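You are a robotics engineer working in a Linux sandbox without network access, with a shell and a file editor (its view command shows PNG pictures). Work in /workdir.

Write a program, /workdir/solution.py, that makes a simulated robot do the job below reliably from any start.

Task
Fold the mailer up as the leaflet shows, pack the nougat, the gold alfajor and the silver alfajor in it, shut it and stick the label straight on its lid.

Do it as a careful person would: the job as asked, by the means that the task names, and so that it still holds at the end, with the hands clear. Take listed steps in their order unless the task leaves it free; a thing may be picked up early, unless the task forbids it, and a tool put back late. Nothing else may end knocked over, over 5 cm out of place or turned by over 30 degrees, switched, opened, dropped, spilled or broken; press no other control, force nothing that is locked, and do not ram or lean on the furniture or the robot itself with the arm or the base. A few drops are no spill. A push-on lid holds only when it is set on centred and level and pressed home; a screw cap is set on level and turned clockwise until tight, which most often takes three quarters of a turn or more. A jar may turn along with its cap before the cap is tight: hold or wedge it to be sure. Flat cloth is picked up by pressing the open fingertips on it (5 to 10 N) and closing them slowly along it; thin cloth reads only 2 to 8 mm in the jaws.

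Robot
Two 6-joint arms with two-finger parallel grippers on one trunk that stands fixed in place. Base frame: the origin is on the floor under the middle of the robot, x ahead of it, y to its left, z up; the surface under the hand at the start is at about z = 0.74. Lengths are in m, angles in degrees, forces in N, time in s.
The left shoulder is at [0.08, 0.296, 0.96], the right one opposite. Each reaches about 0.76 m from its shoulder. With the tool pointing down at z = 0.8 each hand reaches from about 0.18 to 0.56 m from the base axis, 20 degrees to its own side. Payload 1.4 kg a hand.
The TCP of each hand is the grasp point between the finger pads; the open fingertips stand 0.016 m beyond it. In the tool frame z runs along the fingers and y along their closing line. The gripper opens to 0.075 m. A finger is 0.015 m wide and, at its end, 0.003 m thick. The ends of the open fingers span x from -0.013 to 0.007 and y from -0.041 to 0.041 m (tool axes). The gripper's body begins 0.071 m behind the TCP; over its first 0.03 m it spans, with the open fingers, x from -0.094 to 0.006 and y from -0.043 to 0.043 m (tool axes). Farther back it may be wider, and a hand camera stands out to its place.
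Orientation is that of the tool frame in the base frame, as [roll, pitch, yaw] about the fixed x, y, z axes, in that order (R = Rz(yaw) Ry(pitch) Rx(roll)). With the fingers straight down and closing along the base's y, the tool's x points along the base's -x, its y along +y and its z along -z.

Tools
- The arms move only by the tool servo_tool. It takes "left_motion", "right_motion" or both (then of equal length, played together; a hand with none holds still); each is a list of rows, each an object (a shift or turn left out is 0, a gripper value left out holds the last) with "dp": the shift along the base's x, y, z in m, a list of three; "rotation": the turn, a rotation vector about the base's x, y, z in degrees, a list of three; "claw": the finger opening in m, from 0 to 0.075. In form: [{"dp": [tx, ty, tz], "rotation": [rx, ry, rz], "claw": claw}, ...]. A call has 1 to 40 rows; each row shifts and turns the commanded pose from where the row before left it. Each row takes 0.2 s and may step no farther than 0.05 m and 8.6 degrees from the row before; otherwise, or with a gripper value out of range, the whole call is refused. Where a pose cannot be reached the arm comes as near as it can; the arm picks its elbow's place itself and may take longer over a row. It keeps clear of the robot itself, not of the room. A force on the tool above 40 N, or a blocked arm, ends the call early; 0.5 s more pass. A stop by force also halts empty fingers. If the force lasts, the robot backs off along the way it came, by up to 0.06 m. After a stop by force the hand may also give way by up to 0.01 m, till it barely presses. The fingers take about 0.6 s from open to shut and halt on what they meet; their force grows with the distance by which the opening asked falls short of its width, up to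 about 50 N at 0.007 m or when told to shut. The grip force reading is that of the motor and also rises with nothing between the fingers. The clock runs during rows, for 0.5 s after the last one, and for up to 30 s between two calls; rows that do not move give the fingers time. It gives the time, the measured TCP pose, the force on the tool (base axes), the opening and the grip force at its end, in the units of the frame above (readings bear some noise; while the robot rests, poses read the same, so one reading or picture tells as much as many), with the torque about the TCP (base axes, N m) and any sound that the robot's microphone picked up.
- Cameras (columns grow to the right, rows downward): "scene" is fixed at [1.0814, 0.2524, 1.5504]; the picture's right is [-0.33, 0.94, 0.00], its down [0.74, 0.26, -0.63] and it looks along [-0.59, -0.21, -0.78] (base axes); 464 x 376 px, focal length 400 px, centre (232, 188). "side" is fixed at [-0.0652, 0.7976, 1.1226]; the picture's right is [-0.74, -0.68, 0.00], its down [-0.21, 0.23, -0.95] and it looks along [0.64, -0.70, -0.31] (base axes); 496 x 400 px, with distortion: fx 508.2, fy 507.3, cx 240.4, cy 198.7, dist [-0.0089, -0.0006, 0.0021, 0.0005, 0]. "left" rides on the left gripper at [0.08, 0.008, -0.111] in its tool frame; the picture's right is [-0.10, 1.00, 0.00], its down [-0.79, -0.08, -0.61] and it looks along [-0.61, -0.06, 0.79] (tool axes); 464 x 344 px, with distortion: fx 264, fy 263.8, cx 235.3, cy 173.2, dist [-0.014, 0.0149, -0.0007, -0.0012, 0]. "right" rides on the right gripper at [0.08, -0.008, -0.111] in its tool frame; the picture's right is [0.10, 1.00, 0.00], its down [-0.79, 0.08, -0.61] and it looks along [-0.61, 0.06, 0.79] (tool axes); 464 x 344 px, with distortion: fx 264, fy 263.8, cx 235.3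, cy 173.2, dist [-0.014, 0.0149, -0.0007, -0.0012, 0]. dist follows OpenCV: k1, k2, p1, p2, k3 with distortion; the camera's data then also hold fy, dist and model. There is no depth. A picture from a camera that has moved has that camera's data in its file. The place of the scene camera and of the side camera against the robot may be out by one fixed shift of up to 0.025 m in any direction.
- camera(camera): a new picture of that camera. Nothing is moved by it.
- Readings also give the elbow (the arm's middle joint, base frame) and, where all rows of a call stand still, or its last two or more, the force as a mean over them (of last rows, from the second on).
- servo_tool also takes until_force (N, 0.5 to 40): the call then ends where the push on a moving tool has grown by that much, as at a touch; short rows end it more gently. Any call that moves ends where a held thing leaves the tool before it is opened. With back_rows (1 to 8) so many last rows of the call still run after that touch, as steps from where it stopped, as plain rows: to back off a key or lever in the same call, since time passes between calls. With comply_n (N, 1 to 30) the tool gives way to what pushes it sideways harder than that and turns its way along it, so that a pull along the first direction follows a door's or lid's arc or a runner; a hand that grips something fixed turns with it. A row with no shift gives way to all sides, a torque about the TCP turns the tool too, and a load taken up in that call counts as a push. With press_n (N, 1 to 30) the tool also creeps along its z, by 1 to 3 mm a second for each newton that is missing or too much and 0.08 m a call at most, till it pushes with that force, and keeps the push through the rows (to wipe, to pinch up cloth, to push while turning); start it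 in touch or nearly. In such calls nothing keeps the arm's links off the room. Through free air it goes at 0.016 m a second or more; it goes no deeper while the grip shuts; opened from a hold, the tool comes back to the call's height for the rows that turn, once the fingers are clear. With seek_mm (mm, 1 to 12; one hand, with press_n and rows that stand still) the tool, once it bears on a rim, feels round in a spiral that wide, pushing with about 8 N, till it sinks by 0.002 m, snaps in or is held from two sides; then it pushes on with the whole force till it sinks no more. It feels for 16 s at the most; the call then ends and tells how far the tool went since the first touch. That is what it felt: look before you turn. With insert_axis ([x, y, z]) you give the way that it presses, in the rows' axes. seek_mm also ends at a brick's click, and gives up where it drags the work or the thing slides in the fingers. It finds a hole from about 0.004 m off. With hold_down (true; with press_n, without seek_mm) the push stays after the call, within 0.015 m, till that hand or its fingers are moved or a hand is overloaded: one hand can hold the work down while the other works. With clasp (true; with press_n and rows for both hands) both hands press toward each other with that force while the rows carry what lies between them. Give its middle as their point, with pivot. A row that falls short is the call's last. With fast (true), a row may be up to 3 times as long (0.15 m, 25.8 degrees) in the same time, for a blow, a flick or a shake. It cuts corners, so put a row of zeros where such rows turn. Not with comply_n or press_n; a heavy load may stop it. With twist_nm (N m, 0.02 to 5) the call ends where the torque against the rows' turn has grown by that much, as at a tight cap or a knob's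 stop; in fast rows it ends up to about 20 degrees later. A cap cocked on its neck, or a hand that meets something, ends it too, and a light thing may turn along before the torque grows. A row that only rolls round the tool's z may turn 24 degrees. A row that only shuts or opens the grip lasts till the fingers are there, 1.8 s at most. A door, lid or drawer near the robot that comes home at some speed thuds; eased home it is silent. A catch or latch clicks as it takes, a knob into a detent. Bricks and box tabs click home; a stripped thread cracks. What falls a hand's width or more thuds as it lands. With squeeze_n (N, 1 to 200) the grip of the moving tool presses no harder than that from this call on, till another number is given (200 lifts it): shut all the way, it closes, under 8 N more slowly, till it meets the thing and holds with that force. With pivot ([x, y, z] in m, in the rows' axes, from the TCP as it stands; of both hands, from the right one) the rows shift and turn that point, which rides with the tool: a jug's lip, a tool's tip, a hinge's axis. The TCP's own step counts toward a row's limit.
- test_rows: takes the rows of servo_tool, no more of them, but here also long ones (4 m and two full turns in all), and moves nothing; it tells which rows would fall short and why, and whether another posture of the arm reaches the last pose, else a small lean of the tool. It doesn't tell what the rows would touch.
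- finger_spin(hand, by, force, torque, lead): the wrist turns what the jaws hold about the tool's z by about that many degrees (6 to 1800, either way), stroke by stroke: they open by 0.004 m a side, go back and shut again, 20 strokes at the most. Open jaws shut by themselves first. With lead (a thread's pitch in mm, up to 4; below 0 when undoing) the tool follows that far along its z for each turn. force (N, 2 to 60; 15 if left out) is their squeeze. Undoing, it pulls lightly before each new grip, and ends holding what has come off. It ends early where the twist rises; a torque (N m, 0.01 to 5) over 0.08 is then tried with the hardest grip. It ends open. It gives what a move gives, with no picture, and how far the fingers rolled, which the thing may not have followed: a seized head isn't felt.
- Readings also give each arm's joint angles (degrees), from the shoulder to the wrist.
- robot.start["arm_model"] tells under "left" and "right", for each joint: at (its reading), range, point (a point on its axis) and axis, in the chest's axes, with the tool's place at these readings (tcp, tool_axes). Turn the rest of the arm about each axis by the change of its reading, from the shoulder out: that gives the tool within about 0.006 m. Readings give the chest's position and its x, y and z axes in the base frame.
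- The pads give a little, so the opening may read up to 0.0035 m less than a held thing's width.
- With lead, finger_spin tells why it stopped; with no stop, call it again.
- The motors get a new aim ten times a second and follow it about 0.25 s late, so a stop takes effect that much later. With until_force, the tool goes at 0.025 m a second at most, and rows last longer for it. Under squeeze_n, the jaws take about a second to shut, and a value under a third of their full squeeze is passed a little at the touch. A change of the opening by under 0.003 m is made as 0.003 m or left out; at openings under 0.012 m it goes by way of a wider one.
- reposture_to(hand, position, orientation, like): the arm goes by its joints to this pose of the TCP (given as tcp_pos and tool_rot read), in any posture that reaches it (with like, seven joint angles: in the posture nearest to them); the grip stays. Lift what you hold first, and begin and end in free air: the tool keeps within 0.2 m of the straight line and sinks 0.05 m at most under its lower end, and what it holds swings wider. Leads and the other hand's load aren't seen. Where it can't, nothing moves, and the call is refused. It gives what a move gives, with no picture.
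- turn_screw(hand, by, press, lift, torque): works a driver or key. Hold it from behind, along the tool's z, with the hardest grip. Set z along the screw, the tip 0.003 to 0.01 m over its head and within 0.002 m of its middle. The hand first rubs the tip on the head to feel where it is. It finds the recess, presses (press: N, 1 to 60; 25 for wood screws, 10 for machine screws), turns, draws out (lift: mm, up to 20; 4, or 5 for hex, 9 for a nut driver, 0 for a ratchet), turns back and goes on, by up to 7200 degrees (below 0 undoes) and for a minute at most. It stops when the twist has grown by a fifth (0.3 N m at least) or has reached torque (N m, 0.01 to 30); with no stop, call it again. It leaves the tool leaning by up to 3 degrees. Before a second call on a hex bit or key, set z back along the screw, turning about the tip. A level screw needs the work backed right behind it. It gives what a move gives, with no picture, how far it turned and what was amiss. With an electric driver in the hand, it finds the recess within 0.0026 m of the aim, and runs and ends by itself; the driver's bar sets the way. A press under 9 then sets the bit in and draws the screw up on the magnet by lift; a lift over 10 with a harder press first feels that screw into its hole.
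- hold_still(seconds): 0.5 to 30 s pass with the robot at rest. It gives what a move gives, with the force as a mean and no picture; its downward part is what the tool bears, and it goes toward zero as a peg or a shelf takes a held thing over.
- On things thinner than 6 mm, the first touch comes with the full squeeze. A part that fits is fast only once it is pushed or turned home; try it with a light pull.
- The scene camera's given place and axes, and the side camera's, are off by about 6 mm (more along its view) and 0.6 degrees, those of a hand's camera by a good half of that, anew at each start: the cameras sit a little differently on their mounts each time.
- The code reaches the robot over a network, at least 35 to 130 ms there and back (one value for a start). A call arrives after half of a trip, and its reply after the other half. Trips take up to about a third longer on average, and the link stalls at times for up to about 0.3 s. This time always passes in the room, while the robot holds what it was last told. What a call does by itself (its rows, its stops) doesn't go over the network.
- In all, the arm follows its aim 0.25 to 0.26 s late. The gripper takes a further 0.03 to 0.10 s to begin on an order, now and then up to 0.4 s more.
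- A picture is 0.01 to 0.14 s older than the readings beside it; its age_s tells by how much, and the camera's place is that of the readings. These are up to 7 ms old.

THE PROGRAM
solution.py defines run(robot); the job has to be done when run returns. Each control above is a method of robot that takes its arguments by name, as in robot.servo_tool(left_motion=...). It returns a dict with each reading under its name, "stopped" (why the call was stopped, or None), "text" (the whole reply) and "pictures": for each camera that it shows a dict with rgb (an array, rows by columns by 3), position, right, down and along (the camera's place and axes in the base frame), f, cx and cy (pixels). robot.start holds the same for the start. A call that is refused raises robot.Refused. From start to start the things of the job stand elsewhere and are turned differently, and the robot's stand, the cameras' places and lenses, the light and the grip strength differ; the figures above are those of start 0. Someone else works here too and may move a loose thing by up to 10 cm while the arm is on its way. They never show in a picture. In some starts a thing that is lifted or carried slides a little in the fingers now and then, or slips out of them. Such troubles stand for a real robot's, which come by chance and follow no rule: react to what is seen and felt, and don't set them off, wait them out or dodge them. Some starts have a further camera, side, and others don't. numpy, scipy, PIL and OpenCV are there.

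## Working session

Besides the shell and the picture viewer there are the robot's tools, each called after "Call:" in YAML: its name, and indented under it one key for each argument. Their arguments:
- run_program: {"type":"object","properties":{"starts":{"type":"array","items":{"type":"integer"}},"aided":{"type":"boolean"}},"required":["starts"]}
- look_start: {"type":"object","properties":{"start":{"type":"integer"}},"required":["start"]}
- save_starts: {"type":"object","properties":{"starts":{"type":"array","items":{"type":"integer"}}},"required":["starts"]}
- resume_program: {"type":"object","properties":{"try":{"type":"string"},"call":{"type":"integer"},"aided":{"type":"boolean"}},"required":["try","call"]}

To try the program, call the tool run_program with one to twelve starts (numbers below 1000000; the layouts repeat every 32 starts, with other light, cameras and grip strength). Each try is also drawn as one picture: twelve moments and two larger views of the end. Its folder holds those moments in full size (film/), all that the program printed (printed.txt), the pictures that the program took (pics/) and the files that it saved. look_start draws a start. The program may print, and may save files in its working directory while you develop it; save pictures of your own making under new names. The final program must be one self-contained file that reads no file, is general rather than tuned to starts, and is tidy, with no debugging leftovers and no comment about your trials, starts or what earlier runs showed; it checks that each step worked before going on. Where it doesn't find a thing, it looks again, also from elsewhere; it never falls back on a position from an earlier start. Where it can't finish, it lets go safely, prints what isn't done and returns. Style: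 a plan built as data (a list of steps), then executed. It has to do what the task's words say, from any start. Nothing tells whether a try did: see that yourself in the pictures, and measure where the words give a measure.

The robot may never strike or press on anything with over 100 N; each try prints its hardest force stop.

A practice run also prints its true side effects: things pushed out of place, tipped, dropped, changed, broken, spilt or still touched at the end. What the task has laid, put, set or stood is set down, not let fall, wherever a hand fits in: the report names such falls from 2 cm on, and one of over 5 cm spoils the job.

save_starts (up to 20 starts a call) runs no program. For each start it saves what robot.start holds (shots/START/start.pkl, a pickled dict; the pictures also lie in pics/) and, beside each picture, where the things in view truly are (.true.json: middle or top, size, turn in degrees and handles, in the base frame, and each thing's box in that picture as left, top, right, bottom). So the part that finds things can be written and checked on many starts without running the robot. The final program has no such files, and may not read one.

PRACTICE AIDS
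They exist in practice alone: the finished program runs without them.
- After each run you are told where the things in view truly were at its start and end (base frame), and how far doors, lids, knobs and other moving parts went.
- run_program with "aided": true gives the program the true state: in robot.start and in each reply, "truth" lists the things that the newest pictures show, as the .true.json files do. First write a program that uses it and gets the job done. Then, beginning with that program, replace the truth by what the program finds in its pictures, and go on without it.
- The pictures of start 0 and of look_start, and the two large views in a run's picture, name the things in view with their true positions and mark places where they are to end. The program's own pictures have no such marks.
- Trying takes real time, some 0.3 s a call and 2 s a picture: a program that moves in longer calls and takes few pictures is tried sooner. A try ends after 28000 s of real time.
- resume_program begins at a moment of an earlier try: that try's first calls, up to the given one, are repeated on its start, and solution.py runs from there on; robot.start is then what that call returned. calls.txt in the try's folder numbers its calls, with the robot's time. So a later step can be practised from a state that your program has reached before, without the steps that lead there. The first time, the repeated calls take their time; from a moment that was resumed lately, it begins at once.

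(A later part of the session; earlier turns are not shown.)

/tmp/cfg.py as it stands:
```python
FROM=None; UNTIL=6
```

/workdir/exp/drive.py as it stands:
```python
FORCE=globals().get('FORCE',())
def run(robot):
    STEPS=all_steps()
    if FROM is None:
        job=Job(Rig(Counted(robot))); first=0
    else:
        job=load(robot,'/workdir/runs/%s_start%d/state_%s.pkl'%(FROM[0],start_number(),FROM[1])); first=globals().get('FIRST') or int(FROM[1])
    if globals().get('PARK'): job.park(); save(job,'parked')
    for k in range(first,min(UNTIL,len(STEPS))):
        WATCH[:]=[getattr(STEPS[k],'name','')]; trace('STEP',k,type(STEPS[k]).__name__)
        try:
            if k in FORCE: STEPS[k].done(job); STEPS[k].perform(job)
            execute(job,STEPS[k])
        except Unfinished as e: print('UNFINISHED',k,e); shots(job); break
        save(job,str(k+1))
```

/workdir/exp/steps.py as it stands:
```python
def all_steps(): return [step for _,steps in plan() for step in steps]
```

```bash
cd /workdir && ls && wc -l src/*.py devhead.py exp/steps.py exp/drive.py && cat build.sh go.sh && cat devhead.py
```

```text
build.sh
dev.py
devhead.py
exp
go.sh
lay.py
mont.py
pics
runs
shots
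solution.py
src
start0
up.py
v
   190 src/a_geom.py
   143 src/b_model.py
   332 src/c_vision.py
   148 src/c_wares.py
   297 src/d_robot.py
    92 src/e_calib.py
   186 src/f_plan.py
   223 src/g_job.py
   493 src/h_fold.py
   147 src/i_pack.py
   248 src/j_shut.py
   109 src/k_label.py
    55 src/m_plan.py
   113 devhead.py
     1 exp/steps.py
    15 exp/drive.py
  2792 total
#!/bin/bash
# build.sh exp/x.py : dev build
cd /workdir; cat src/*.py devhead.py "$@" > solution.py; python3 -c "import ast;ast.parse(open('solution.py').read())"
#!/bin/bash
# go.sh UNTIL [RUN STATE] : build the driver
cd /workdir
if [ -z "$2" ]; then echo "FROM=None; UNTIL=$1" > /tmp/cfg.py; else echo "FROM=('$2','$3'); UNTIL=$1" > /tmp/cfg.py; grep -H "== saved $3 " runs/$2_start*/printed.txt; fi
echo "$EXTRA" >> /tmp/cfg.py
./build.sh exp/steps.py /tmp/cfg.py exp/drive.py

# ---- development only
import pickle, os, time, json
np.set_printoptions(precision=4, suppress=True, linewidth=200)
T0 = time.time(); SPENT={'t':0}
def trace(*a):
    print(*a, flush=True)
class Counted:
    """robot proxy which counts the calls"""
    def __init__(self, robot, n=0):
        self.r, self.n, self.start, self.Refused, self.truth, self.sounds = robot, n, robot.start, robot.Refused, {}, []
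        self.note(robot.start)
    def note(self, rep):
        for t in rep.get('truth', []) or []: self.truth[t['name']] = t
        self.fresh = {t['name']: t for t in rep.get('truth', []) or []}
    def __getattr__(self, k):
        if k.startswith('__'): raise AttributeError(k)
        def f(**kw):
            t=time.time(); rep = getattr(self.r, k)(**kw); self.n += 1; self.note(rep); e=SPENT.setdefault(k,[0,0,0,0]); e[0]+=1; e[1]+=time.time()-t; e[2]+=len(rep.get('pictures') or {}); e[3]+=rep.get('time',0) and rep['time']-SPENT['t']; SPENT['t']=rep.get('time',SPENT['t'])
            for line in rep['text'].split('\n'):
                if not line.startswith(('time', 'left_', 'right_', 'chest', 'left joints', 'right joints', 'taken', 'truth', 'stops so far')) and k != 'camera':
                    trace('   [%d %s] %s' % (self.n, k, line[:220]))
            return rep
        return f
def save(obj, tag):
    while os.path.exists('state_%s.pkl' % tag): tag += 'x'
    rig = obj if isinstance(obj, Rig) else obj.rig
    r = rig.robot; rig.robot = None
    d = {'obj': obj, 'n': r.n, 'truth': r.truth}
    import copyreg, io
    class P(pickle.Pickler):
        def reducer_override(self, o):
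            if type(o).__name__ in DEVCLASSES and not isinstance(o, type):
                return (getattr, (_Ref(type(o).__name__), 'blank'), o.__dict__)
            if isinstance(o, _Ref): return (__import__('operator').itemgetter(0), ([o],))
            return NotImplemented
        def persistent_id(self, o):
            return o.name if isinstance(o, _Ref) else None
    P(open('state_%s.pkl' % tag, 'wb')).dump(d); rig.robot = r
    trace('== saved', tag, 'call', r.n, 'sim %.0f' % rig.reply['time'], 'real %.0f' % (time.time() - T0), {k:np.round(v).astype(int).tolist() for k,v in SPENT.items() if k!='t'})
DEVCLASSES = ('Rig', 'Hand', 'Chain', 'Mailer', 'View', 'Job', 'Thing', 'Fit')
class _Ref:
    def __init__(self, name): self.name = name
    @property
    def blank(self): c = globals()[self.name]; return c.__new__(c)
def load_state(path):
    class U(pickle.Unpickler):
        def persistent_load(self, name): return _Ref(name)
    return U(open(path, 'rb')).load()
def load(robot, path):
    d = load_state(path); obj = d['obj']; rig = obj if isinstance(obj, Rig) else obj.rig
    rig.robot = Counted(robot, d['n']); rig.robot.truth = {**d['truth'], **rig.robot.truth}
    return obj
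def short(n):
    return ''.join({'left':'L','right':'R','front':'f','back':'b','outer':'o','inner':'i','top':'t','ear':'e','wall':'','lid':'lid','wing':'w','tuck':'','flap':'flap','mailer':''}.get(w,w) for w in n.split())
WATCH=[]
def angles(rig):
    T=rig.robot.fresh; m=T.get('mailer')
    return ' '.join('%s%.0f'%(short(k),t['now']) for k,t in sorted(T.items()) if 'now' in t and abs(t['now'])>=0.5 and (abs(t['now']-90)>2.5 or 'lid' in k or 'flap' in k))+''.join(' %s%s'%(k[:4],t['centre']) for k,t in T.items() if k in WATCH)+(' M%s %.0f'%(m['centre'],m['yaw']+90) if m else '')
def tip_at(point, axes, at=(0, 0, 0.0146)):
    return pose(np.asarray(point) - axes @ np.asarray(at, float), axes)
TRUE_NAME={'front':'mailer front wall','back':'mailer back wall','lid':'mailer lid','flap':'mailer tuck flap'}
for _s in SIDES: TRUE_NAME.update({f'{_s} front ear':f'mailer {_s} front ear',f'{_s} back ear':f'mailer {_s} back ear',f'{_s} outer':f'mailer {_s} outer wall',f'{_s} top':f'mailer {_s} wall top',f'{_s} inner':f'mailer {_s} inner wall',f'{_s} wing':f'mailer {_s} lid wing'})
def true_pose(m): return pose([*m['centre'][:2],0.7415],rot(EZ,m['yaw']+90))
def report(job,fit):
    T=job.rig.robot.fresh; M=job.mailer; out=''
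    if 'mailer' in T and hasattr(job,'to_mine'):
        g=gap(job.to_mine@true_pose(T['mailer']),M.frame); out='err %.1f %.1f %.1f'%(g[0]*1e3,g[1]*1e3,math.degrees(g[5]))
    for n in NAMES[1:]:
        t=T.get(TRUE_NAME[n],{}).get('now')
        if (abs(M[n])>1 or (t and abs(t)>1.5)) and not (abs(M[n]-90)<3.5 and (t is None or abs(t-90)<2.5) and 'lid' not in TRUE_NAME[n]): out+=' %s %.0f/%s'%(short(TRUE_NAME[n]),M[n],'?' if t is None else '%.0f'%t)
    trace('  look',fit.agreement,out)
def show_plan(job,action,plans,cost,worst,p,way):
    if QUIET: return
    trace('PLAN',type(action).__name__,getattr(action,'panel',getattr(action,'name','')),[getattr(w,'name',w) for w in way],'cost %.2f worst %.2f'%(cost,worst),len(plans),' '.join('%s=%.3g'%kv for kv in p.items()),'call',getattr(job.rig.robot,'n',0))
    if worst>0.97:
        judge.verbose=max(0.7,worst-0.05); judge(action.script(job,p,*way),job.solids(action.ignores),job.kept); judge.verbose=False
def true_fixtures(job,T):
    job.to_mine=X=job.mailer.frame@inv(true_pose(T['mailer']))
    for n in ('label feeder','label','nougat','gold alfajor','silver alfajor'):
        if n in T:
            b=(X@pose(T[n]['centre'],rot(EZ,T[n]['yaw'])),np.array(T[n]['size'])/2)
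            if n.startswith('label'): job.fixtures[n]=b
            else: job.things[n]=Thing(*b)
def tie_truth(job):
    T=getattr(job.rig.robot,'truth',{})
    if 'mailer' in T: job.to_mine=job.mailer.frame@inv(true_pose(T['mailer']))
def show_find(job,name,score,top):
    t=getattr(job.rig.robot,'truth',{}).get(name); out=''
    if t and hasattr(job,'to_mine'): out='err %s %.0f'%(((top[:3,3]-apply(job.to_mine,t['centre']))[:2]*1e3).round(),wrap(yaw_of(top)-yaw_of(job.to_mine)-t['yaw']-90*(name=='label'),180)*('alf' not in name))
    trace('  seek',name,'%.2f'%score,top[:2,3].round(3),'%.0f'%yaw_of(top),out)
def culprits(placed,around):
    out=[]
    for h,(c,touch) in placed.items():
        v={n:float(crowding(c,{n:b},touch+('table',)).max()) for n,b in around.items()}; v['table']=float(crowding(c,{},touch).max())
        n=max(v,key=v.get)
        if v[n]>0.6: out.append(h.name[0]+':'+n)
    return out
def show_move(job,phases,paths):
    trace('  %-7s'%phases,' '.join('%s off%s F%s'%(h.name[0],(gap(h.goal,h.tool())[:3]@job.mailer.frame[:3,:3]*1e3).round().astype(int),(h.push()@job.mailer.frame[:3,:3]).round(1)) for h in paths).replace('  ',' '),angles(job.rig))
def start_number():
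    return int(os.getcwd().split('start')[-1])
def all_truth(robot):
    T={}
    import glob
    for f in glob.glob('/workdir/shots/%d/pics/*.true.json'%(start_number()%32)):
        for t in json.load(open(f))['things']: T.setdefault(t['name'],t)
    T.update(robot.truth); return T
STEPWISE=(); QUIET=False

def shots(job):
    job.views()
    trace('   label',{k:v for k,v in job.rig.robot.fresh.get('label',{}).items() if k not in('box','name')},[h.opening for h in job.rig.hands.values()])
```

```bash
cd /workdir && cat src/a_geom.py src/b_model.py src/d_robot.py
```

```text
import copy
import itertools
import math
from collections import namedtuple

import cv2
import numpy as np
from scipy.ndimage import maximum_filter, uniform_filter
from scipy.optimize import least_squares
from scipy.spatial.transform import Rotation

# ---------------------------------------------------------------- geometry

EX, EY, EZ = np.eye(3)


def vec(*a):
    return np.array(a, float)


def unit(v):
    v = np.asarray(v, float)
    return v / max(np.linalg.norm(v), 1e-12)


def skew(v):
    return np.array([[0, -v[2], v[1]], [v[2], 0, -v[0]], [-v[1], v[0], 0]])


def rot_exp(v):
    """Rotation matrix of a rotation vector in radians."""
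    angle = math.sqrt(v[0] * v[0] + v[1] * v[1] + v[2] * v[2])
    if angle < 1e-12:
        return np.eye(3)
    k = skew(v) / angle
    return np.eye(3) + math.sin(angle) * k + (1 - math.cos(angle)) * (k @ k)


def rot_log(r):
    return cv2.Rodrigues(np.ascontiguousarray(r))[0].ravel() if np.trace(r) < 2.99 else \
        0.5 * vec(r[2, 1] - r[1, 2], r[0, 2] - r[2, 0], r[1, 0] - r[0, 1])


def rot(axis, degrees):
    """Rotation about an axis, or an array of them for an array of angles."""
    k, angle = skew(unit(axis)), np.radians(degrees)[..., None, None]
    return np.eye(3) + np.sin(angle) * k + (1 - np.cos(angle)) * (k @ k)


def turned(r, v):
    return (r @ np.asarray(v, float)[..., None])[..., 0]


def pose(p=(0, 0, 0), r=np.eye(3)):
    """A pose from a place and axes, or an array of poses from arrays of them."""
    p = np.asarray(p, float)
    t = np.zeros(np.broadcast_shapes(p.shape[:-1], r.shape[:-2]) + (4, 4))
    t[..., :3, :3], t[..., :3, 3], t[..., 3, 3] = r, p, 1
    return t


def inv(t):
    return pose(-t[:3, :3].T @ t[:3, 3], t[:3, :3].T)


def apply(t, points):
    return np.asarray(points, float) @ t[:3, :3].T + t[:3, 3]


def turn_about(point, axis, degrees):
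    r = rot(axis, degrees)
    return pose(point - turned(r, point), r)


def gap(a, b):
    """Shift and rotation vector that lead from pose a to pose b."""
    return np.r_[b[:3, 3] - a[:3, 3], rot_log(b[:3, :3] @ a[:3, :3].T)]


def nudge(t, d):
    return pose(t[:3, 3] + d[:3], rot_exp(d[3:]) @ t[:3, :3])


def yaw_of(t):
    return math.degrees(math.atan2(t[1, 0], t[0, 0]))


def wrap(degrees, period=360.0):
    return (degrees + period / 2) % period - period / 2


DOWN = np.diag([-1.0, 1.0, -1.0])


class Chain:
    """Kinematics of one arm, from the model that the robot gives; angles in radians."""

    JOINTS = [0, 1, 3, 4, 5, 6]

    def __init__(self, model, chest):
        self.at = np.radians(model["at"])[self.JOINTS]
        self.low, self.high = np.radians(model["range"])[self.JOINTS].T
        self.points = np.array(model["point"])[self.JOINTS] + chest
        self.axes = np.array([unit(a) for a in np.array(model["axis"])[self.JOINTS]])
        u, _, vt = np.linalg.svd(np.array(model["tool_axes"]).T)
        self.tool = pose(np.array(model["tcp"]) + chest, u @ vt)
        wrist = self.points[5] + self.axes[5] * ((self.points[4] - self.points[5]) @ self.axes[5])
        self.wrist = apply(inv(self.tool), wrist)
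        self.bones = np.linalg.norm(np.diff([*self.points[1:4], wrist], axis=0), axis=1)
        self.sense = np.where([1, 0, 0, 0, 1, 1], -self.axes[0, 2], 1)
        self.zero = np.zeros(6)
        self.zero = self.at - self.postures(self.tool)[0]

    def postures(self, tools):
        """Joint angles for an array of poses, with the places of shoulder, elbow and both wrist motors.
        Beyond the arm's reach the elbow's angle goes on falling."""
        x, y, z = np.moveaxis(tools[..., :3, :3], -1, 0)
        wrist = tools[..., :3, 3] + turned(tools[..., :3, :3], self.wrist)
        azimuth = np.arctan2(wrist[..., 1] - self.points[0, 1], wrist[..., 0] - self.points[0, 0])
        ahead = np.stack([np.cos(azimuth), np.sin(azimuth), 0 * azimuth], -1)
        aside = np.cross(EZ, ahead)
        pitch = np.arctan2((z * ahead).sum(-1), -z[..., 2])
        along = ahead * np.sin(pitch)[..., None] - EZ * np.cos(pitch)[..., None]
        shoulder = self.points[0] * (1, 1, 0) + EZ * self.points[1, 2] + ahead * np.linalg.norm((self.points[1] - self.points[0])[:2])
        upper, fore, short = self.bones
        span = wrist - short * along - shoulder
        cosine = ((span ** 2).sum(-1) - upper ** 2 - fore ** 2) / (2 * upper * fore)
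        bend = np.arccos(np.clip(cosine, -1, 1))
        rise = np.arctan2((span * ahead).sum(-1), span[..., 2]) - np.arctan2(fore * np.sin(bend), upper + fore * np.cos(bend))
        elbow = shoulder + upper * (ahead * np.sin(rise)[..., None] + EZ * np.cos(rise)[..., None])
        fifth = np.cross(along, aside)
        q = np.stack([-azimuth, rise, bend - 6 * np.maximum(cosine - 1, 0), np.pi - pitch - rise - bend,
                      np.arcsin(np.clip((z * aside).sum(-1), -1, 1)), np.arctan2(-(fifth * y).sum(-1), -(fifth * x).sum(-1))], -1)
        return q * self.sense + self.zero, np.stack([shoulder, elbow, shoulder + span, wrist + 0.075 * fifth], -2)

    def tools(self, q):
        """The tool's poses for an array of joint angles."""
        out = self.tool
        for i in reversed(range(6)):
            out = turn_about(self.points[i], self.axes[i], np.degrees(q[..., i] - self.at[i])) @ out
        return out

    def frames(self, q):
        """Point and axis of each joint, and the tool's pose."""
        r, t = np.eye(3), np.zeros(3)
        points, axes = np.empty((6, 3)), np.empty((6, 3))
        for i in range(6):
            points[i], axes[i] = r @ self.points[i] + t, r @ self.axes[i]
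            step = rot_exp(self.axes[i] * (q[i] - self.at[i]))
            t = t + r @ (self.points[i] - step @ self.points[i])
            r = r @ step
        return points, axes, pose(t, r) @ self.tool

    def forward(self, q):
        return self.frames(q)[2]

    def jacobian(self, q):
        points, axes, tool = self.frames(q)
        return np.vstack([np.cross(axes, tool[:3, 3] - points).T, axes.T]), tool

    def load(self, q):
        """The torque of the arm's own weight about each joint, in N m."""
        points, axes, tool = self.frames(q)
        centres = [(points[1] + points[2]) / 2, (points[2] + points[3]) / 2, points[4], points[5], apply(tool, (-0.04, 0, -0.1))]
        weights = 9.81 * vec(1.47, 0.98, 0.47, 0.4, 0.7)
        torque = np.zeros(6)
        for j in range(1, 6):
            arm = weights[j - 1:] @ (centres[j - 1:] - points[j])
            torque[j] = arm[0] * axes[j, 1] - arm[1] * axes[j, 0]
        return torque

    def inverse(self, target, q, limits=(-np.inf, np.inf), rounds=40):
        """Joint angles nearest to the target pose, and what is left of the way in m."""
        weight = vec(1, 1, 1, 0.2, 0.2, 0.2)
        q = np.array(q, float)
        for _ in range(rounds):
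            jac, tool = self.jacobian(q)
            error = gap(tool, target) * weight
            if np.linalg.norm(error) < 2e-5:
                break
            jac = jac * weight[:, None]
            step = np.linalg.solve(jac.T @ jac + 1e-4 * np.eye(6), jac.T @ error)
            pinned = (q + step < limits[0]) & (q <= limits[0]) | (q + step > limits[1]) & (q >= limits[1])
            if pinned.any():
                jac = jac * ~pinned
                step = np.linalg.solve(jac.T @ jac + 1e-4 * np.eye(6), jac.T @ error)
            q = np.clip(q + step / max(1.0, np.abs(step).max() / 0.4), *limits)
            if np.abs(step).max() < 1e-5:
                break
        return q, float(np.linalg.norm(error))


# ---------------------------------------------------------------- the mailer's shape
# Its frame: origin in the middle of the base, x toward the lid, y to the left, z up.

CARD = 0.003
HALF_DEPTH, HALF_WIDTH, HEIGHT = 0.054, 0.0833, 0.0727
LID_HINGE, FLAP_HINGE = HALF_DEPTH + HEIGHT, 0.2311
SIDES = {"left": 1, "right": -1}


def blank_panels():
    """Each panel of the flat blank: parent, a point of its crease, the way it extends, outline."""

    def mirrored(half):
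        return half + [(u, -v) for u, v in reversed(half) if v]

    slot = [(0.0175, 0.074), (0.0395, 0.074), (0.0395, 0.0785), (0.0175, 0.0785)]
    ear = [(0.0565, 0.080), (0.1245, 0.080), (0.1228, 0.105), (0.110, 0.1288), (0.061, 0.1288), (0.0572, 0.125)]
    inner = [(0.052, 0.1631), (0.0505, 0.2335), (0.038, 0.2335), (0.037, 0.2375), (0.020, 0.2375), (0.019, 0.2335)]
    wing = [(0.128, 0.0723), (0.226, 0.0723), (0.203, 0.135), (0.173, 0.135), (0.160, 0.126), (0.148, 0.114),
            (0.139, 0.102), (0.133, 0.090)]
    panels = {
        "base": (None, (0, 0), (1, 0), mirrored([(-HALF_DEPTH, HALF_WIDTH), (HALF_DEPTH, HALF_WIDTH)])),
        "front": ("base", (-HALF_DEPTH, 0), (-1, 0), mirrored(
            [(-0.1155, 0), (-0.1185, 0.0078), (-0.1264, 0.011), (-0.1264, 0.080), (-HALF_DEPTH, 0.080)])),
        "back": ("base", (HALF_DEPTH, 0), (1, 0), mirrored([(HALF_DEPTH, 0.080), (LID_HINGE, 0.080)])),
        "lid": ("back", (LID_HINGE, 0), (1, 0), mirrored([(LID_HINGE, 0.0723), (FLAP_HINGE, 0.0723)])),
        "flap": ("lid", (FLAP_HINGE, 0), (1, 0), mirrored(
            [(FLAP_HINGE, 0.0665), (0.278, 0.0665), (0.288, 0.0638), (0.295, 0.0565), (0.2977, 0.0465)])),
    }
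    holes = []
    for side, s in SIDES.items():
        parts = {
            "front ear": ("front", 0.080, [(-u, v) for u, v in ear]),
            "back ear": ("back", 0.080, ear),
            "outer": ("base", HALF_WIDTH, [(-0.0555, HALF_WIDTH), (0.0555, HALF_WIDTH), (0.0555, 0.1563), (-0.0555, 0.1563)]),
            "top": (side + " outer", 0.1563, [(-0.052, 0.1563), (0.052, 0.1563), (0.052, 0.1631), (-0.052, 0.1631)]),
            "inner": (side + " top", 0.1631, inner + [(-u, v) for u, v in reversed(inner)]),
            "wing": ("lid", 0.0723, wing),
        }
        for part, (parent, crease, outline) in parts.items():
            panels[side + " " + part] = (parent, (0, s * crease), (0, s), [(u, s * v) for u, v in outline])
        holes += [[(k * u, s * v) for u, v in slot] for k in (1, -1)]
    return panels, holes


PANELS, SLOTS = blank_panels()
NAMES = list(PANELS)
INDEX = {name: i for i, name in enumerate(NAMES)}
PARENT = [INDEX.get(PANELS[n][0], -1) for n in NAMES]
OUTLINES = [np.array([corner + (0,) for corner in PANELS[n][3]], float) for n in NAMES]
CREASE_POINT = np.array([PANELS[n][1] + (0,) for n in NAMES], float)
CREASE_AXIS = np.array([np.cross(PANELS[n][2] + (0,), EZ) for n in NAMES])


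def carried_by():
    """[i, j] tells whether folding crease j moves panel i."""
    table = np.zeros((len(NAMES), len(NAMES)), bool)
    for i in range(len(NAMES)):
        j = i
        while j > 0:
            table[i, j] = True
            j = PARENT[j]
    return table


CARRIED = carried_by()
MAP_ORIGIN, MAP_STEP = vec(-0.135, -0.245), 0.0005


def panel_map():
    """The flat blank as a raster of panel numbers, -1 beside it."""
    image = np.full((981, 881), 255, np.uint8)
    for value, outline in [(i, PANELS[n][3]) for i, n in enumerate(NAMES)] + [(255, s) for s in SLOTS]:
        cv2.fillPoly(image, [np.round((np.array(outline) - MAP_ORIGIN) / MAP_STEP * 8).astype(np.int32)], value, shift=3)
    return image.astype(np.int8)


PANEL_MAP = panel_map()


def outline_samples(step=0.004):
    """Points along every panel's outline: panel number, point and outward normal in the flat blank."""
    owner, points, normals = [], [], []
    for i, outline, inward in [(i, PANELS[n][3], 1) for i, n in enumerate(NAMES)] + [(0, s, -1) for s in SLOTS]:
        corners = np.array(outline)
        following = np.roll(corners, -1, 0)
        sense = inward * np.sign(np.sum(corners[:, 0] * following[:, 1] - corners[:, 1] * following[:, 0]))
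        for a, b in zip(corners, following):
            count = int(np.linalg.norm(b - a) / step)
            along = unit(b - a)
            for k in range(count):
                owner.append(i)
                points.append([*(a + (b - a) * (k + 0.5) / count), 0])
                normals.append([sense * along[1], -sense * along[0], 0])
    return np.array(owner), np.array(points), np.array(normals)


EDGE_OWNER, EDGE_POINT, EDGE_NORMAL = outline_samples()


class Mailer:
    """Where the mailer is and how far each crease is folded, in degrees."""

    def __init__(self, frame, angles=None):
        self.frame = frame
        self.angles = np.zeros(len(NAMES)) if angles is None else np.array(angles, float)

    def __getitem__(self, name):
        return self.angles[INDEX[name]]

    def folded(self, changes):
        other = Mailer(self.frame.copy(), self.angles)
        for name, angle in changes.items():
            other.angles[INDEX[name]] = angle
        return other

    def moved(self, motion):
        return Mailer(motion @ self.frame, self.angles)

    def poses(self):
        """For each panel, the transform from the flat blank into the base frame."""
        out = [self.frame]
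        for i in range(1, len(NAMES)):
            out.append(out[PARENT[i]] @ turn_about(CREASE_POINT[i], CREASE_AXIS[i], self.angles[i]))
        return np.array(out)

    def point(self, panel, u, v, w=0.0):
        return apply(self.poses()[INDEX[panel]], (u, v, w))


def cast(poses, eye, targets):
    """For rays from the eye through the targets: the first panel met (-1 for none) and how far along."""
    first, reach = np.full(len(targets), -1), np.full(len(targets), np.inf)
    for i, panel in enumerate(poses):
        origin = (eye - panel[:3, 3]) @ panel[:3, :3]
        rays = (targets - eye) @ panel[:3, :3]
        t = -origin[2] / np.where(np.abs(rays[:, 2]) < 1e-9, 1e-9, rays[:, 2])
        cell = np.clip(np.round((origin[:2] + t[:, None] * rays[:, :2] - MAP_ORIGIN) / MAP_STEP), 0, (880, 980)).astype(int)
        hit = (PANEL_MAP[cell[:, 1], cell[:, 0]] == i) & (t > 0) & (t < reach)
        first[hit], reach[hit] = i, t[hit]
    return first, reach


# ---------------------------------------------------------------- the robot

TIP = 0.016
FRICTION = np.radians([0.41, 0.32, 0.48, 1.0, 0.92, 0.93])
FRICTION_PER_LOAD = np.radians([0, 0.14, 0.13, 0.14, 0, 0])
SCATTER = np.radians([0.12, 0.2, 0.3, 0.3, 0.15, 0.15])
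BACKLASH = np.radians([0.13, 0.10, 0.06, 0.17, 0.12, 0.14])
STIFFNESS = vec(80, 80, 80, 10, 10, 10)
ROW_TIME = 0.2


class Unfinished(Exception):
    """A step could not be done."""


class Stop:
    """A point of a hand's path: its pose, its jaw opening, the force that it exerts at a spot of the tool,
    and what its fingers may touch. The pose may be an array of candidates."""

    def __init__(self, tool, claw=None, force=(0, 0, 0), touch=(), spot=(0, 0, TIP)):
        self.tool, self.claw, self.force, self.touch, self.spot = tool, claw, np.asarray(force, float), touch, spot

    def load(self):
        return np.r_[self.force, self.spot]

    def but(self, shift=(0, 0, 0), **changes):
        other = copy.copy(self)
        other.__dict__.update(changes)
        other.tool = pose(other.tool[..., :3, 3] + shift, other.tool[..., :3, :3])
        return other

    def carried(self, motion):
        return self.but(tool=motion @ self.tool)

    def back(self, distance):
        """Drawn back along the fingers, without force."""
        return self.but(self.tool[..., :3, 2] * -np.asarray(distance)[..., None], force=np.zeros(3))


class Hand:
    """One arm: what its motors read, where it was told to be, and where its tool truly is."""

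    def __init__(self, name, start):
        self.name, self.side = name, SIDES[name]
        self.chain = Chain(start["arm_model"][name], np.array(start["chest position"]))
        self.offset = np.zeros(6)
        self.lean = np.zeros(6)
        self.habit = np.tile([1.0, 0.0], (6, 1))
        self.habit_doubt = np.tile(np.diag([0.15, math.radians(0.25)]) ** 2, (6, 1, 1))
        self.calibrated, self.carries, self.grip = False, None, None
        self.read(start)
        self.aim = self.reading.copy()
        self.goal = self.tool()
        self.claw, self.load, self.touch = self.opening, np.zeros(6), ()
        self.mount = self.nominal_mount = inv(self.reading) @ View(start["pictures"][name]).given

    def read(self, reply):
        name = self.name
        turn = Rotation.from_euler("xyz", reply[name + "_tool_rot"], degrees=True).as_matrix()
        self.reading = pose(reply[name + "_tcp_pos"], turn)
        self.motor = self.chain.inverse(self.reading, np.radians(reply[name + "_joint angles"])[Chain.JOINTS], rounds=3)[0]
        self.opening, self.squeeze = float(reply[name + "_grip_width"]), float(reply[name + "_grip_force"])
        self.wrench = np.r_[reply[name + "_contact_force"], reply[name + "_torque"]]

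    def joints(self):
        return self.motor + self.offset - BACKLASH * self.lean

    def tool(self):
        return self.chain.forward(self.joints())

    def limits(self, spare=0.0):
        low = self.chain.low + self.offset + 0.035
        low[2] = max(low[2], math.radians(21))
        return low + spare, self.chain.high + self.offset - 0.035 - spare

    def solve(self, target, seed=None, spare=0.0):
        """True joint angles for a pose, and by how much it is missed; spare keeps them off their limits."""
        limits = self.limits(spare)
        return self.chain.inverse(target, np.clip(self.chain.postures(target)[0], *limits) if seed is None else seed, limits)

    def band(self, q):
        return FRICTION + FRICTION_PER_LOAD * np.abs(self.chain.load(q))

    def lead(self, q, lean):
        """How far a command has to be ahead of the motors to keep them going that way."""
        return self.habit[:, 0] * self.band(q) * lean + self.habit[:, 1]

    def asked(self):
        return self.chain.inverse(self.aim, self.motor)[0]

    def learn(self, moved):
        """Adapts the friction's size and bias to how far the joints trail after a move through free air."""
        miss = self.asked() - self.motor - self.lead(self.motor, self.lean)
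        for j, band in enumerate(self.band(self.motor)):
            if moved[j] and abs(miss[j]) < 0.02:
                slope = vec(band * self.lean[j], 1)
                spread = self.habit_doubt[j] @ slope
                gain = spread / (slope @ spread + SCATTER[j] ** 2)
                self.habit[j] += gain * miss[j]
                self.habit_doubt[j] -= 0.9 * np.outer(gain, spread)

    def held(self):
        """The stop at which the hand was last told to stay."""
        return Stop(self.goal, self.claw, self.load[:3], self.touch, self.load[3:])

    def command(self, q, lean, load):
        """The pose to ask for, so that the joints rest at q when they come from the side of lean and exert the load."""
        jac, tool = self.chain.jacobian(q)
        torques = jac.T @ np.r_[load[:3], np.cross(tool[:3, :3] @ load[3:], load[:3])]
        wanted = q - self.offset + BACKLASH * lean + self.lead(q, lean) + torques / STIFFNESS
        return self.chain.forward(np.clip(wanted, self.chain.low + 0.006, self.chain.high - 0.006))

    def push(self):
        """The force that the tool exerts, as far as the joints' lag shows it while they move."""
        torque = STIFFNESS * (self.asked() - self.motor - self.lead(self.motor, self.lean))
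        weight = 1 / (STIFFNESS * SCATTER)
        return np.linalg.lstsq(self.chain.jacobian(self.motor)[0][:3].T * weight[:, None], torque * weight, rcond=None)[0]


def between(a, b, share):
    return nudge(a, gap(a, b) * share)


class Rig:
    """Moves the hands along paths of true tool poses and takes pictures whose poses are corrected."""

    def __init__(self, robot):
        self.robot = robot
        self.hands = {name: Hand(name, robot.start) for name in SIDES}
        self.left, self.right = self.hands["left"], self.hands["right"]
        self.fixed = [name for name in ("scene", "side") if name in robot.start["pictures"]]
        self.fixed_pose = {}
        self.card_green = {}
        self.reply, self.clicks = robot.start, 0

    def take(self, reply):
        self.reply = reply
        self.clicks += sum(line.count("click") for line in reply["text"].split("\n") if line.startswith("heard"))
        for hand in self.hands.values():
            hand.read(reply)
        return reply

    def play(self, commands, claws=None, **options):
        """Sends commanded poses, one a row, as many for each hand. Tells whether all rows ran."""
        rows = {hand: [] for hand in commands}
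        last = {hand: hand.aim for hand in commands}
        for k in range(len(next(iter(commands.values())))):
            steps = {hand: gap(last[hand], poses[k]) for hand, poses in commands.items()}
            parts = int(max(max(np.linalg.norm(d[:3]) / 0.048, np.linalg.norm(d[3:]) / 0.145) for d in steps.values())) + 1
            for hand, d in steps.items():
                for _ in range(parts):
                    row = {"dp": (d[:3] / parts).tolist(), "rotation": np.degrees(d[3:] / parts).tolist()}
                    if claws and hand in claws:
                        hand.claw = row["claw"] = float(np.clip(claws[hand][k], 0, 0.075))
                    rows[hand].append(row)
                last[hand] = commands[hand][k]
        count = len(next(iter(rows.values())))
        for first in range(0, count, 40):
            motions = {hand.name + "_motion": part[first:first + 40] for hand, part in rows.items()}
            reply = self.take(self.robot.servo_tool(**motions, **options))
            if reply["stopped"] or "out of reach" in reply["text"]:
                trace("cut short", reply["stopped"], [line for line in reply["text"].split("\n") if "reach" in line])  #dev
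                self.recover(commands)
                return False
        for hand in commands:
            hand.aim = last[hand]
        return True

    def anchor(self, hand):
        """Commands the pose where the hand is, so that its aim is known again."""
        hand.aim, hand.goal, hand.load = hand.reading.copy(), hand.tool(), np.zeros(6)
        turn = Rotation.from_matrix(hand.aim[:3, :3]).as_euler("xyz", degrees=True)
        try:
            self.take(self.robot.reposture_to(hand=hand.name, position=hand.aim[:3, 3].tolist(), orientation=turn.tolist()))
        except self.robot.Refused:
            trace("anchor refused")  #dev
            pass

    def recover(self, moved):
        """A call that ends early resets the aims of both hands. A hand that was only bearing down takes up its load again."""
        for hand in self.hands.values():
            held = hand.held()
            self.anchor(hand)
            if hand not in moved and held.force.any():
                self.move({hand: held}, 0.05, jaws=False)

    def follow(self, tracks, rest=1, jaws=True, **options):
        """Runs tracks of rows (true joint angles, opening, load), leading each joint by its friction."""
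        commands, claws = {}, {}
        for hand, track in tracks.items():
            track = track + track[-1:] * rest
            lean, before, commands[hand] = hand.lean.copy(), hand.joints(), []
            for q, _, load in track:
                moving = np.abs(q - before) > 0.002
                lean = np.where(moving, np.sign(q - before), lean)
                before = np.where(moving, q, before)
                commands[hand].append(hand.command(q, lean, load))
            claws[hand] = [claw for _, claw, _ in track]
            hand.lean, hand.goal, hand.load = lean, hand.chain.forward(track[-1][0]), track[-1][2]
        return self.play(commands, claws if jaws else None, **options)

    def move(self, paths, speed=0.12, free=False, **options):
        """Takes each hand through its stops: on straight lines, or by its joints where free."""
        paths = {hand: path if isinstance(path, list) else [path] for hand, path in paths.items()}
        legs = max(len(path) for path in paths.values())
        tracks = {hand: [] for hand in paths}
        at = {}
        for hand in paths:
            begin = hand.held() if hand.load[:3].any() else Stop(hand.tool(), hand.claw)
            at[hand] = (begin, hand.solve(begin.tool, hand.joints())[0])
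        for leg in range(legs):
            ends, count = {}, 1
            for hand, path in paths.items():
                (begin, q), end = at[hand], path[min(leg, len(path) - 1)]
                q_end, miss = hand.solve(end.tool, None if free else q)
                if miss > 0.002:  #dev
                    trace("miss", hand.name, round(miss, 4), np.degrees(q_end).round())  #dev
                ends[hand] = (end.but(claw=begin.claw if end.claw is None else end.claw), q_end)
                way = gap(begin.tool, end.tool)
                way = max(np.linalg.norm(way[:3]), 0.2 * np.linalg.norm(way[3:]), 0.2 * np.abs(q_end - q).max())
                count = max(count, math.ceil(way / (speed * ROW_TIME)), math.ceil(np.linalg.norm(end.force - begin.force) / 4))
            shares = np.arange(1, count + 1) / count
            if leg == legs - 1 and speed > 0.05:
                shares = np.r_[shares[:-1], 1 - 0.45 / count, 1 - 0.12 / count, 1]
            for hand in paths:
                (begin, q), (end, q_end) = at[hand], ends[hand]
                for share in shares:
                    q = at[hand][1] + (q_end - at[hand][1]) * share if free else hand.solve(between(begin.tool, end.tool, share), q)[0]
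                    tracks[hand].append((q, begin.claw + (end.claw - begin.claw) * share, begin.load() + (end.load() - begin.load()) * share))
                at[hand] = (end, q)
        for hand, path in paths.items():
            hand.touch = path[-1].touch
        done = self.follow(tracks, **options)
        if done and free:
            for hand, track in tracks.items():
                hand.learn(np.abs(track[-1][0] - track[-6:][0][0]) > 0.03)
        return done

    def insist(self, paths, speed, **options):
        """A move that is taken up again if it was cut short."""
        return self.move(paths, speed, **options) or self.move(paths, speed, **options)

    def grip(self, hand, opening, **options):
        """Moves the jaws alone."""
        self.play({hand: [hand.aim] * 3}, {hand: [opening] * 3}, **options)

    def wait(self, seconds):
        self.take(self.robot.hold_still(seconds=seconds))

    def settle(self, hands, within=0.001, tries=3):
        """Corrects what friction has left between the hands and their goals."""
        for _ in range(tries):
            off = [h for h in hands if np.linalg.norm(gap(h.tool(), h.goal)[:3]) > within]
            if not off:
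                return
            commands = {}
            for hand in off:
                error = hand.solve(hand.goal, hand.joints())[0] - hand.joints()
                wrong = np.abs(error) > 0.0015
                turning = wrong & (error * hand.lean <= 0)
                hand.lean = np.where(turning, np.sign(error), hand.lean)
                lead, needed = hand.asked() - hand.motor, hand.lead(hand.motor, hand.lean)
                lead = np.where(turning, needed + 2 * BACKLASH * hand.lean, np.where(wrong, (lead + needed) / 2, lead))
                wanted = np.clip(hand.motor + lead + error * wrong, hand.chain.low + 0.006, hand.chain.high - 0.006)
                commands[hand] = [hand.chain.forward(wanted)] * 2
            self.play(commands)

    def view(self, name, picture=None):
        """A picture from a camera, with its best known pose and the robot marked as hiding what it covers."""
        view = View(picture or self.robot.camera(camera=name)["pictures"][name])
        own = self.hands.get(name)
        if own:
            view.motor, view.lean = own.motor.copy(), own.lean.copy()
            points, axes, tool = own.chain.frames(own.joints())
            camera = tool @ own.mount
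            jac = np.vstack([np.cross(axes, camera[:3, 3] - points).T, axes.T])
            doubt = np.radians([0.12, 0.12, 0.15, 0.2, 0.2, 0.25] if own.calibrated else [1.5, 1.5, 1.5, 2, 2, 4])
            floor = [0.0005] * 3 + [0.001] * 3 if own.calibrated else [0.004] * 3 + [0.005] * 3
            view.expect(camera, jac @ np.diag(doubt ** 2) @ jac.T + np.diag(floor) ** 2)
        elif name in self.fixed_pose:
            view.expect(*self.fixed_pose[name])
        for hand in self.hands.values():
            points, _, tool = hand.chain.frames(hand.joints())
            exact = hand.calibrated and (own or name in self.fixed_pose)
            margin = 0.003 if exact and hand is own else 0.006 if exact or hand is own else 0.015
            for piece in gripper_pieces(hand.opening)[:-3 if hand is own else None]:
                view.hide(apply(tool, piece), margin)
            if hand is not own:
                for a, b in ((1, 2), (2, 3), (3, 5), (4, 5)):
                    view.hide(np.array([points[a], points[b], points[b] + 1e-3]), 0.045)
        if name not in self.card_green and card_colour(view) is not None:
            self.card_green[name] = card_colour(view)
        view.judge_by(self.card_green.get(name, CARD_GREEN))
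        view.name = name
        return view
```

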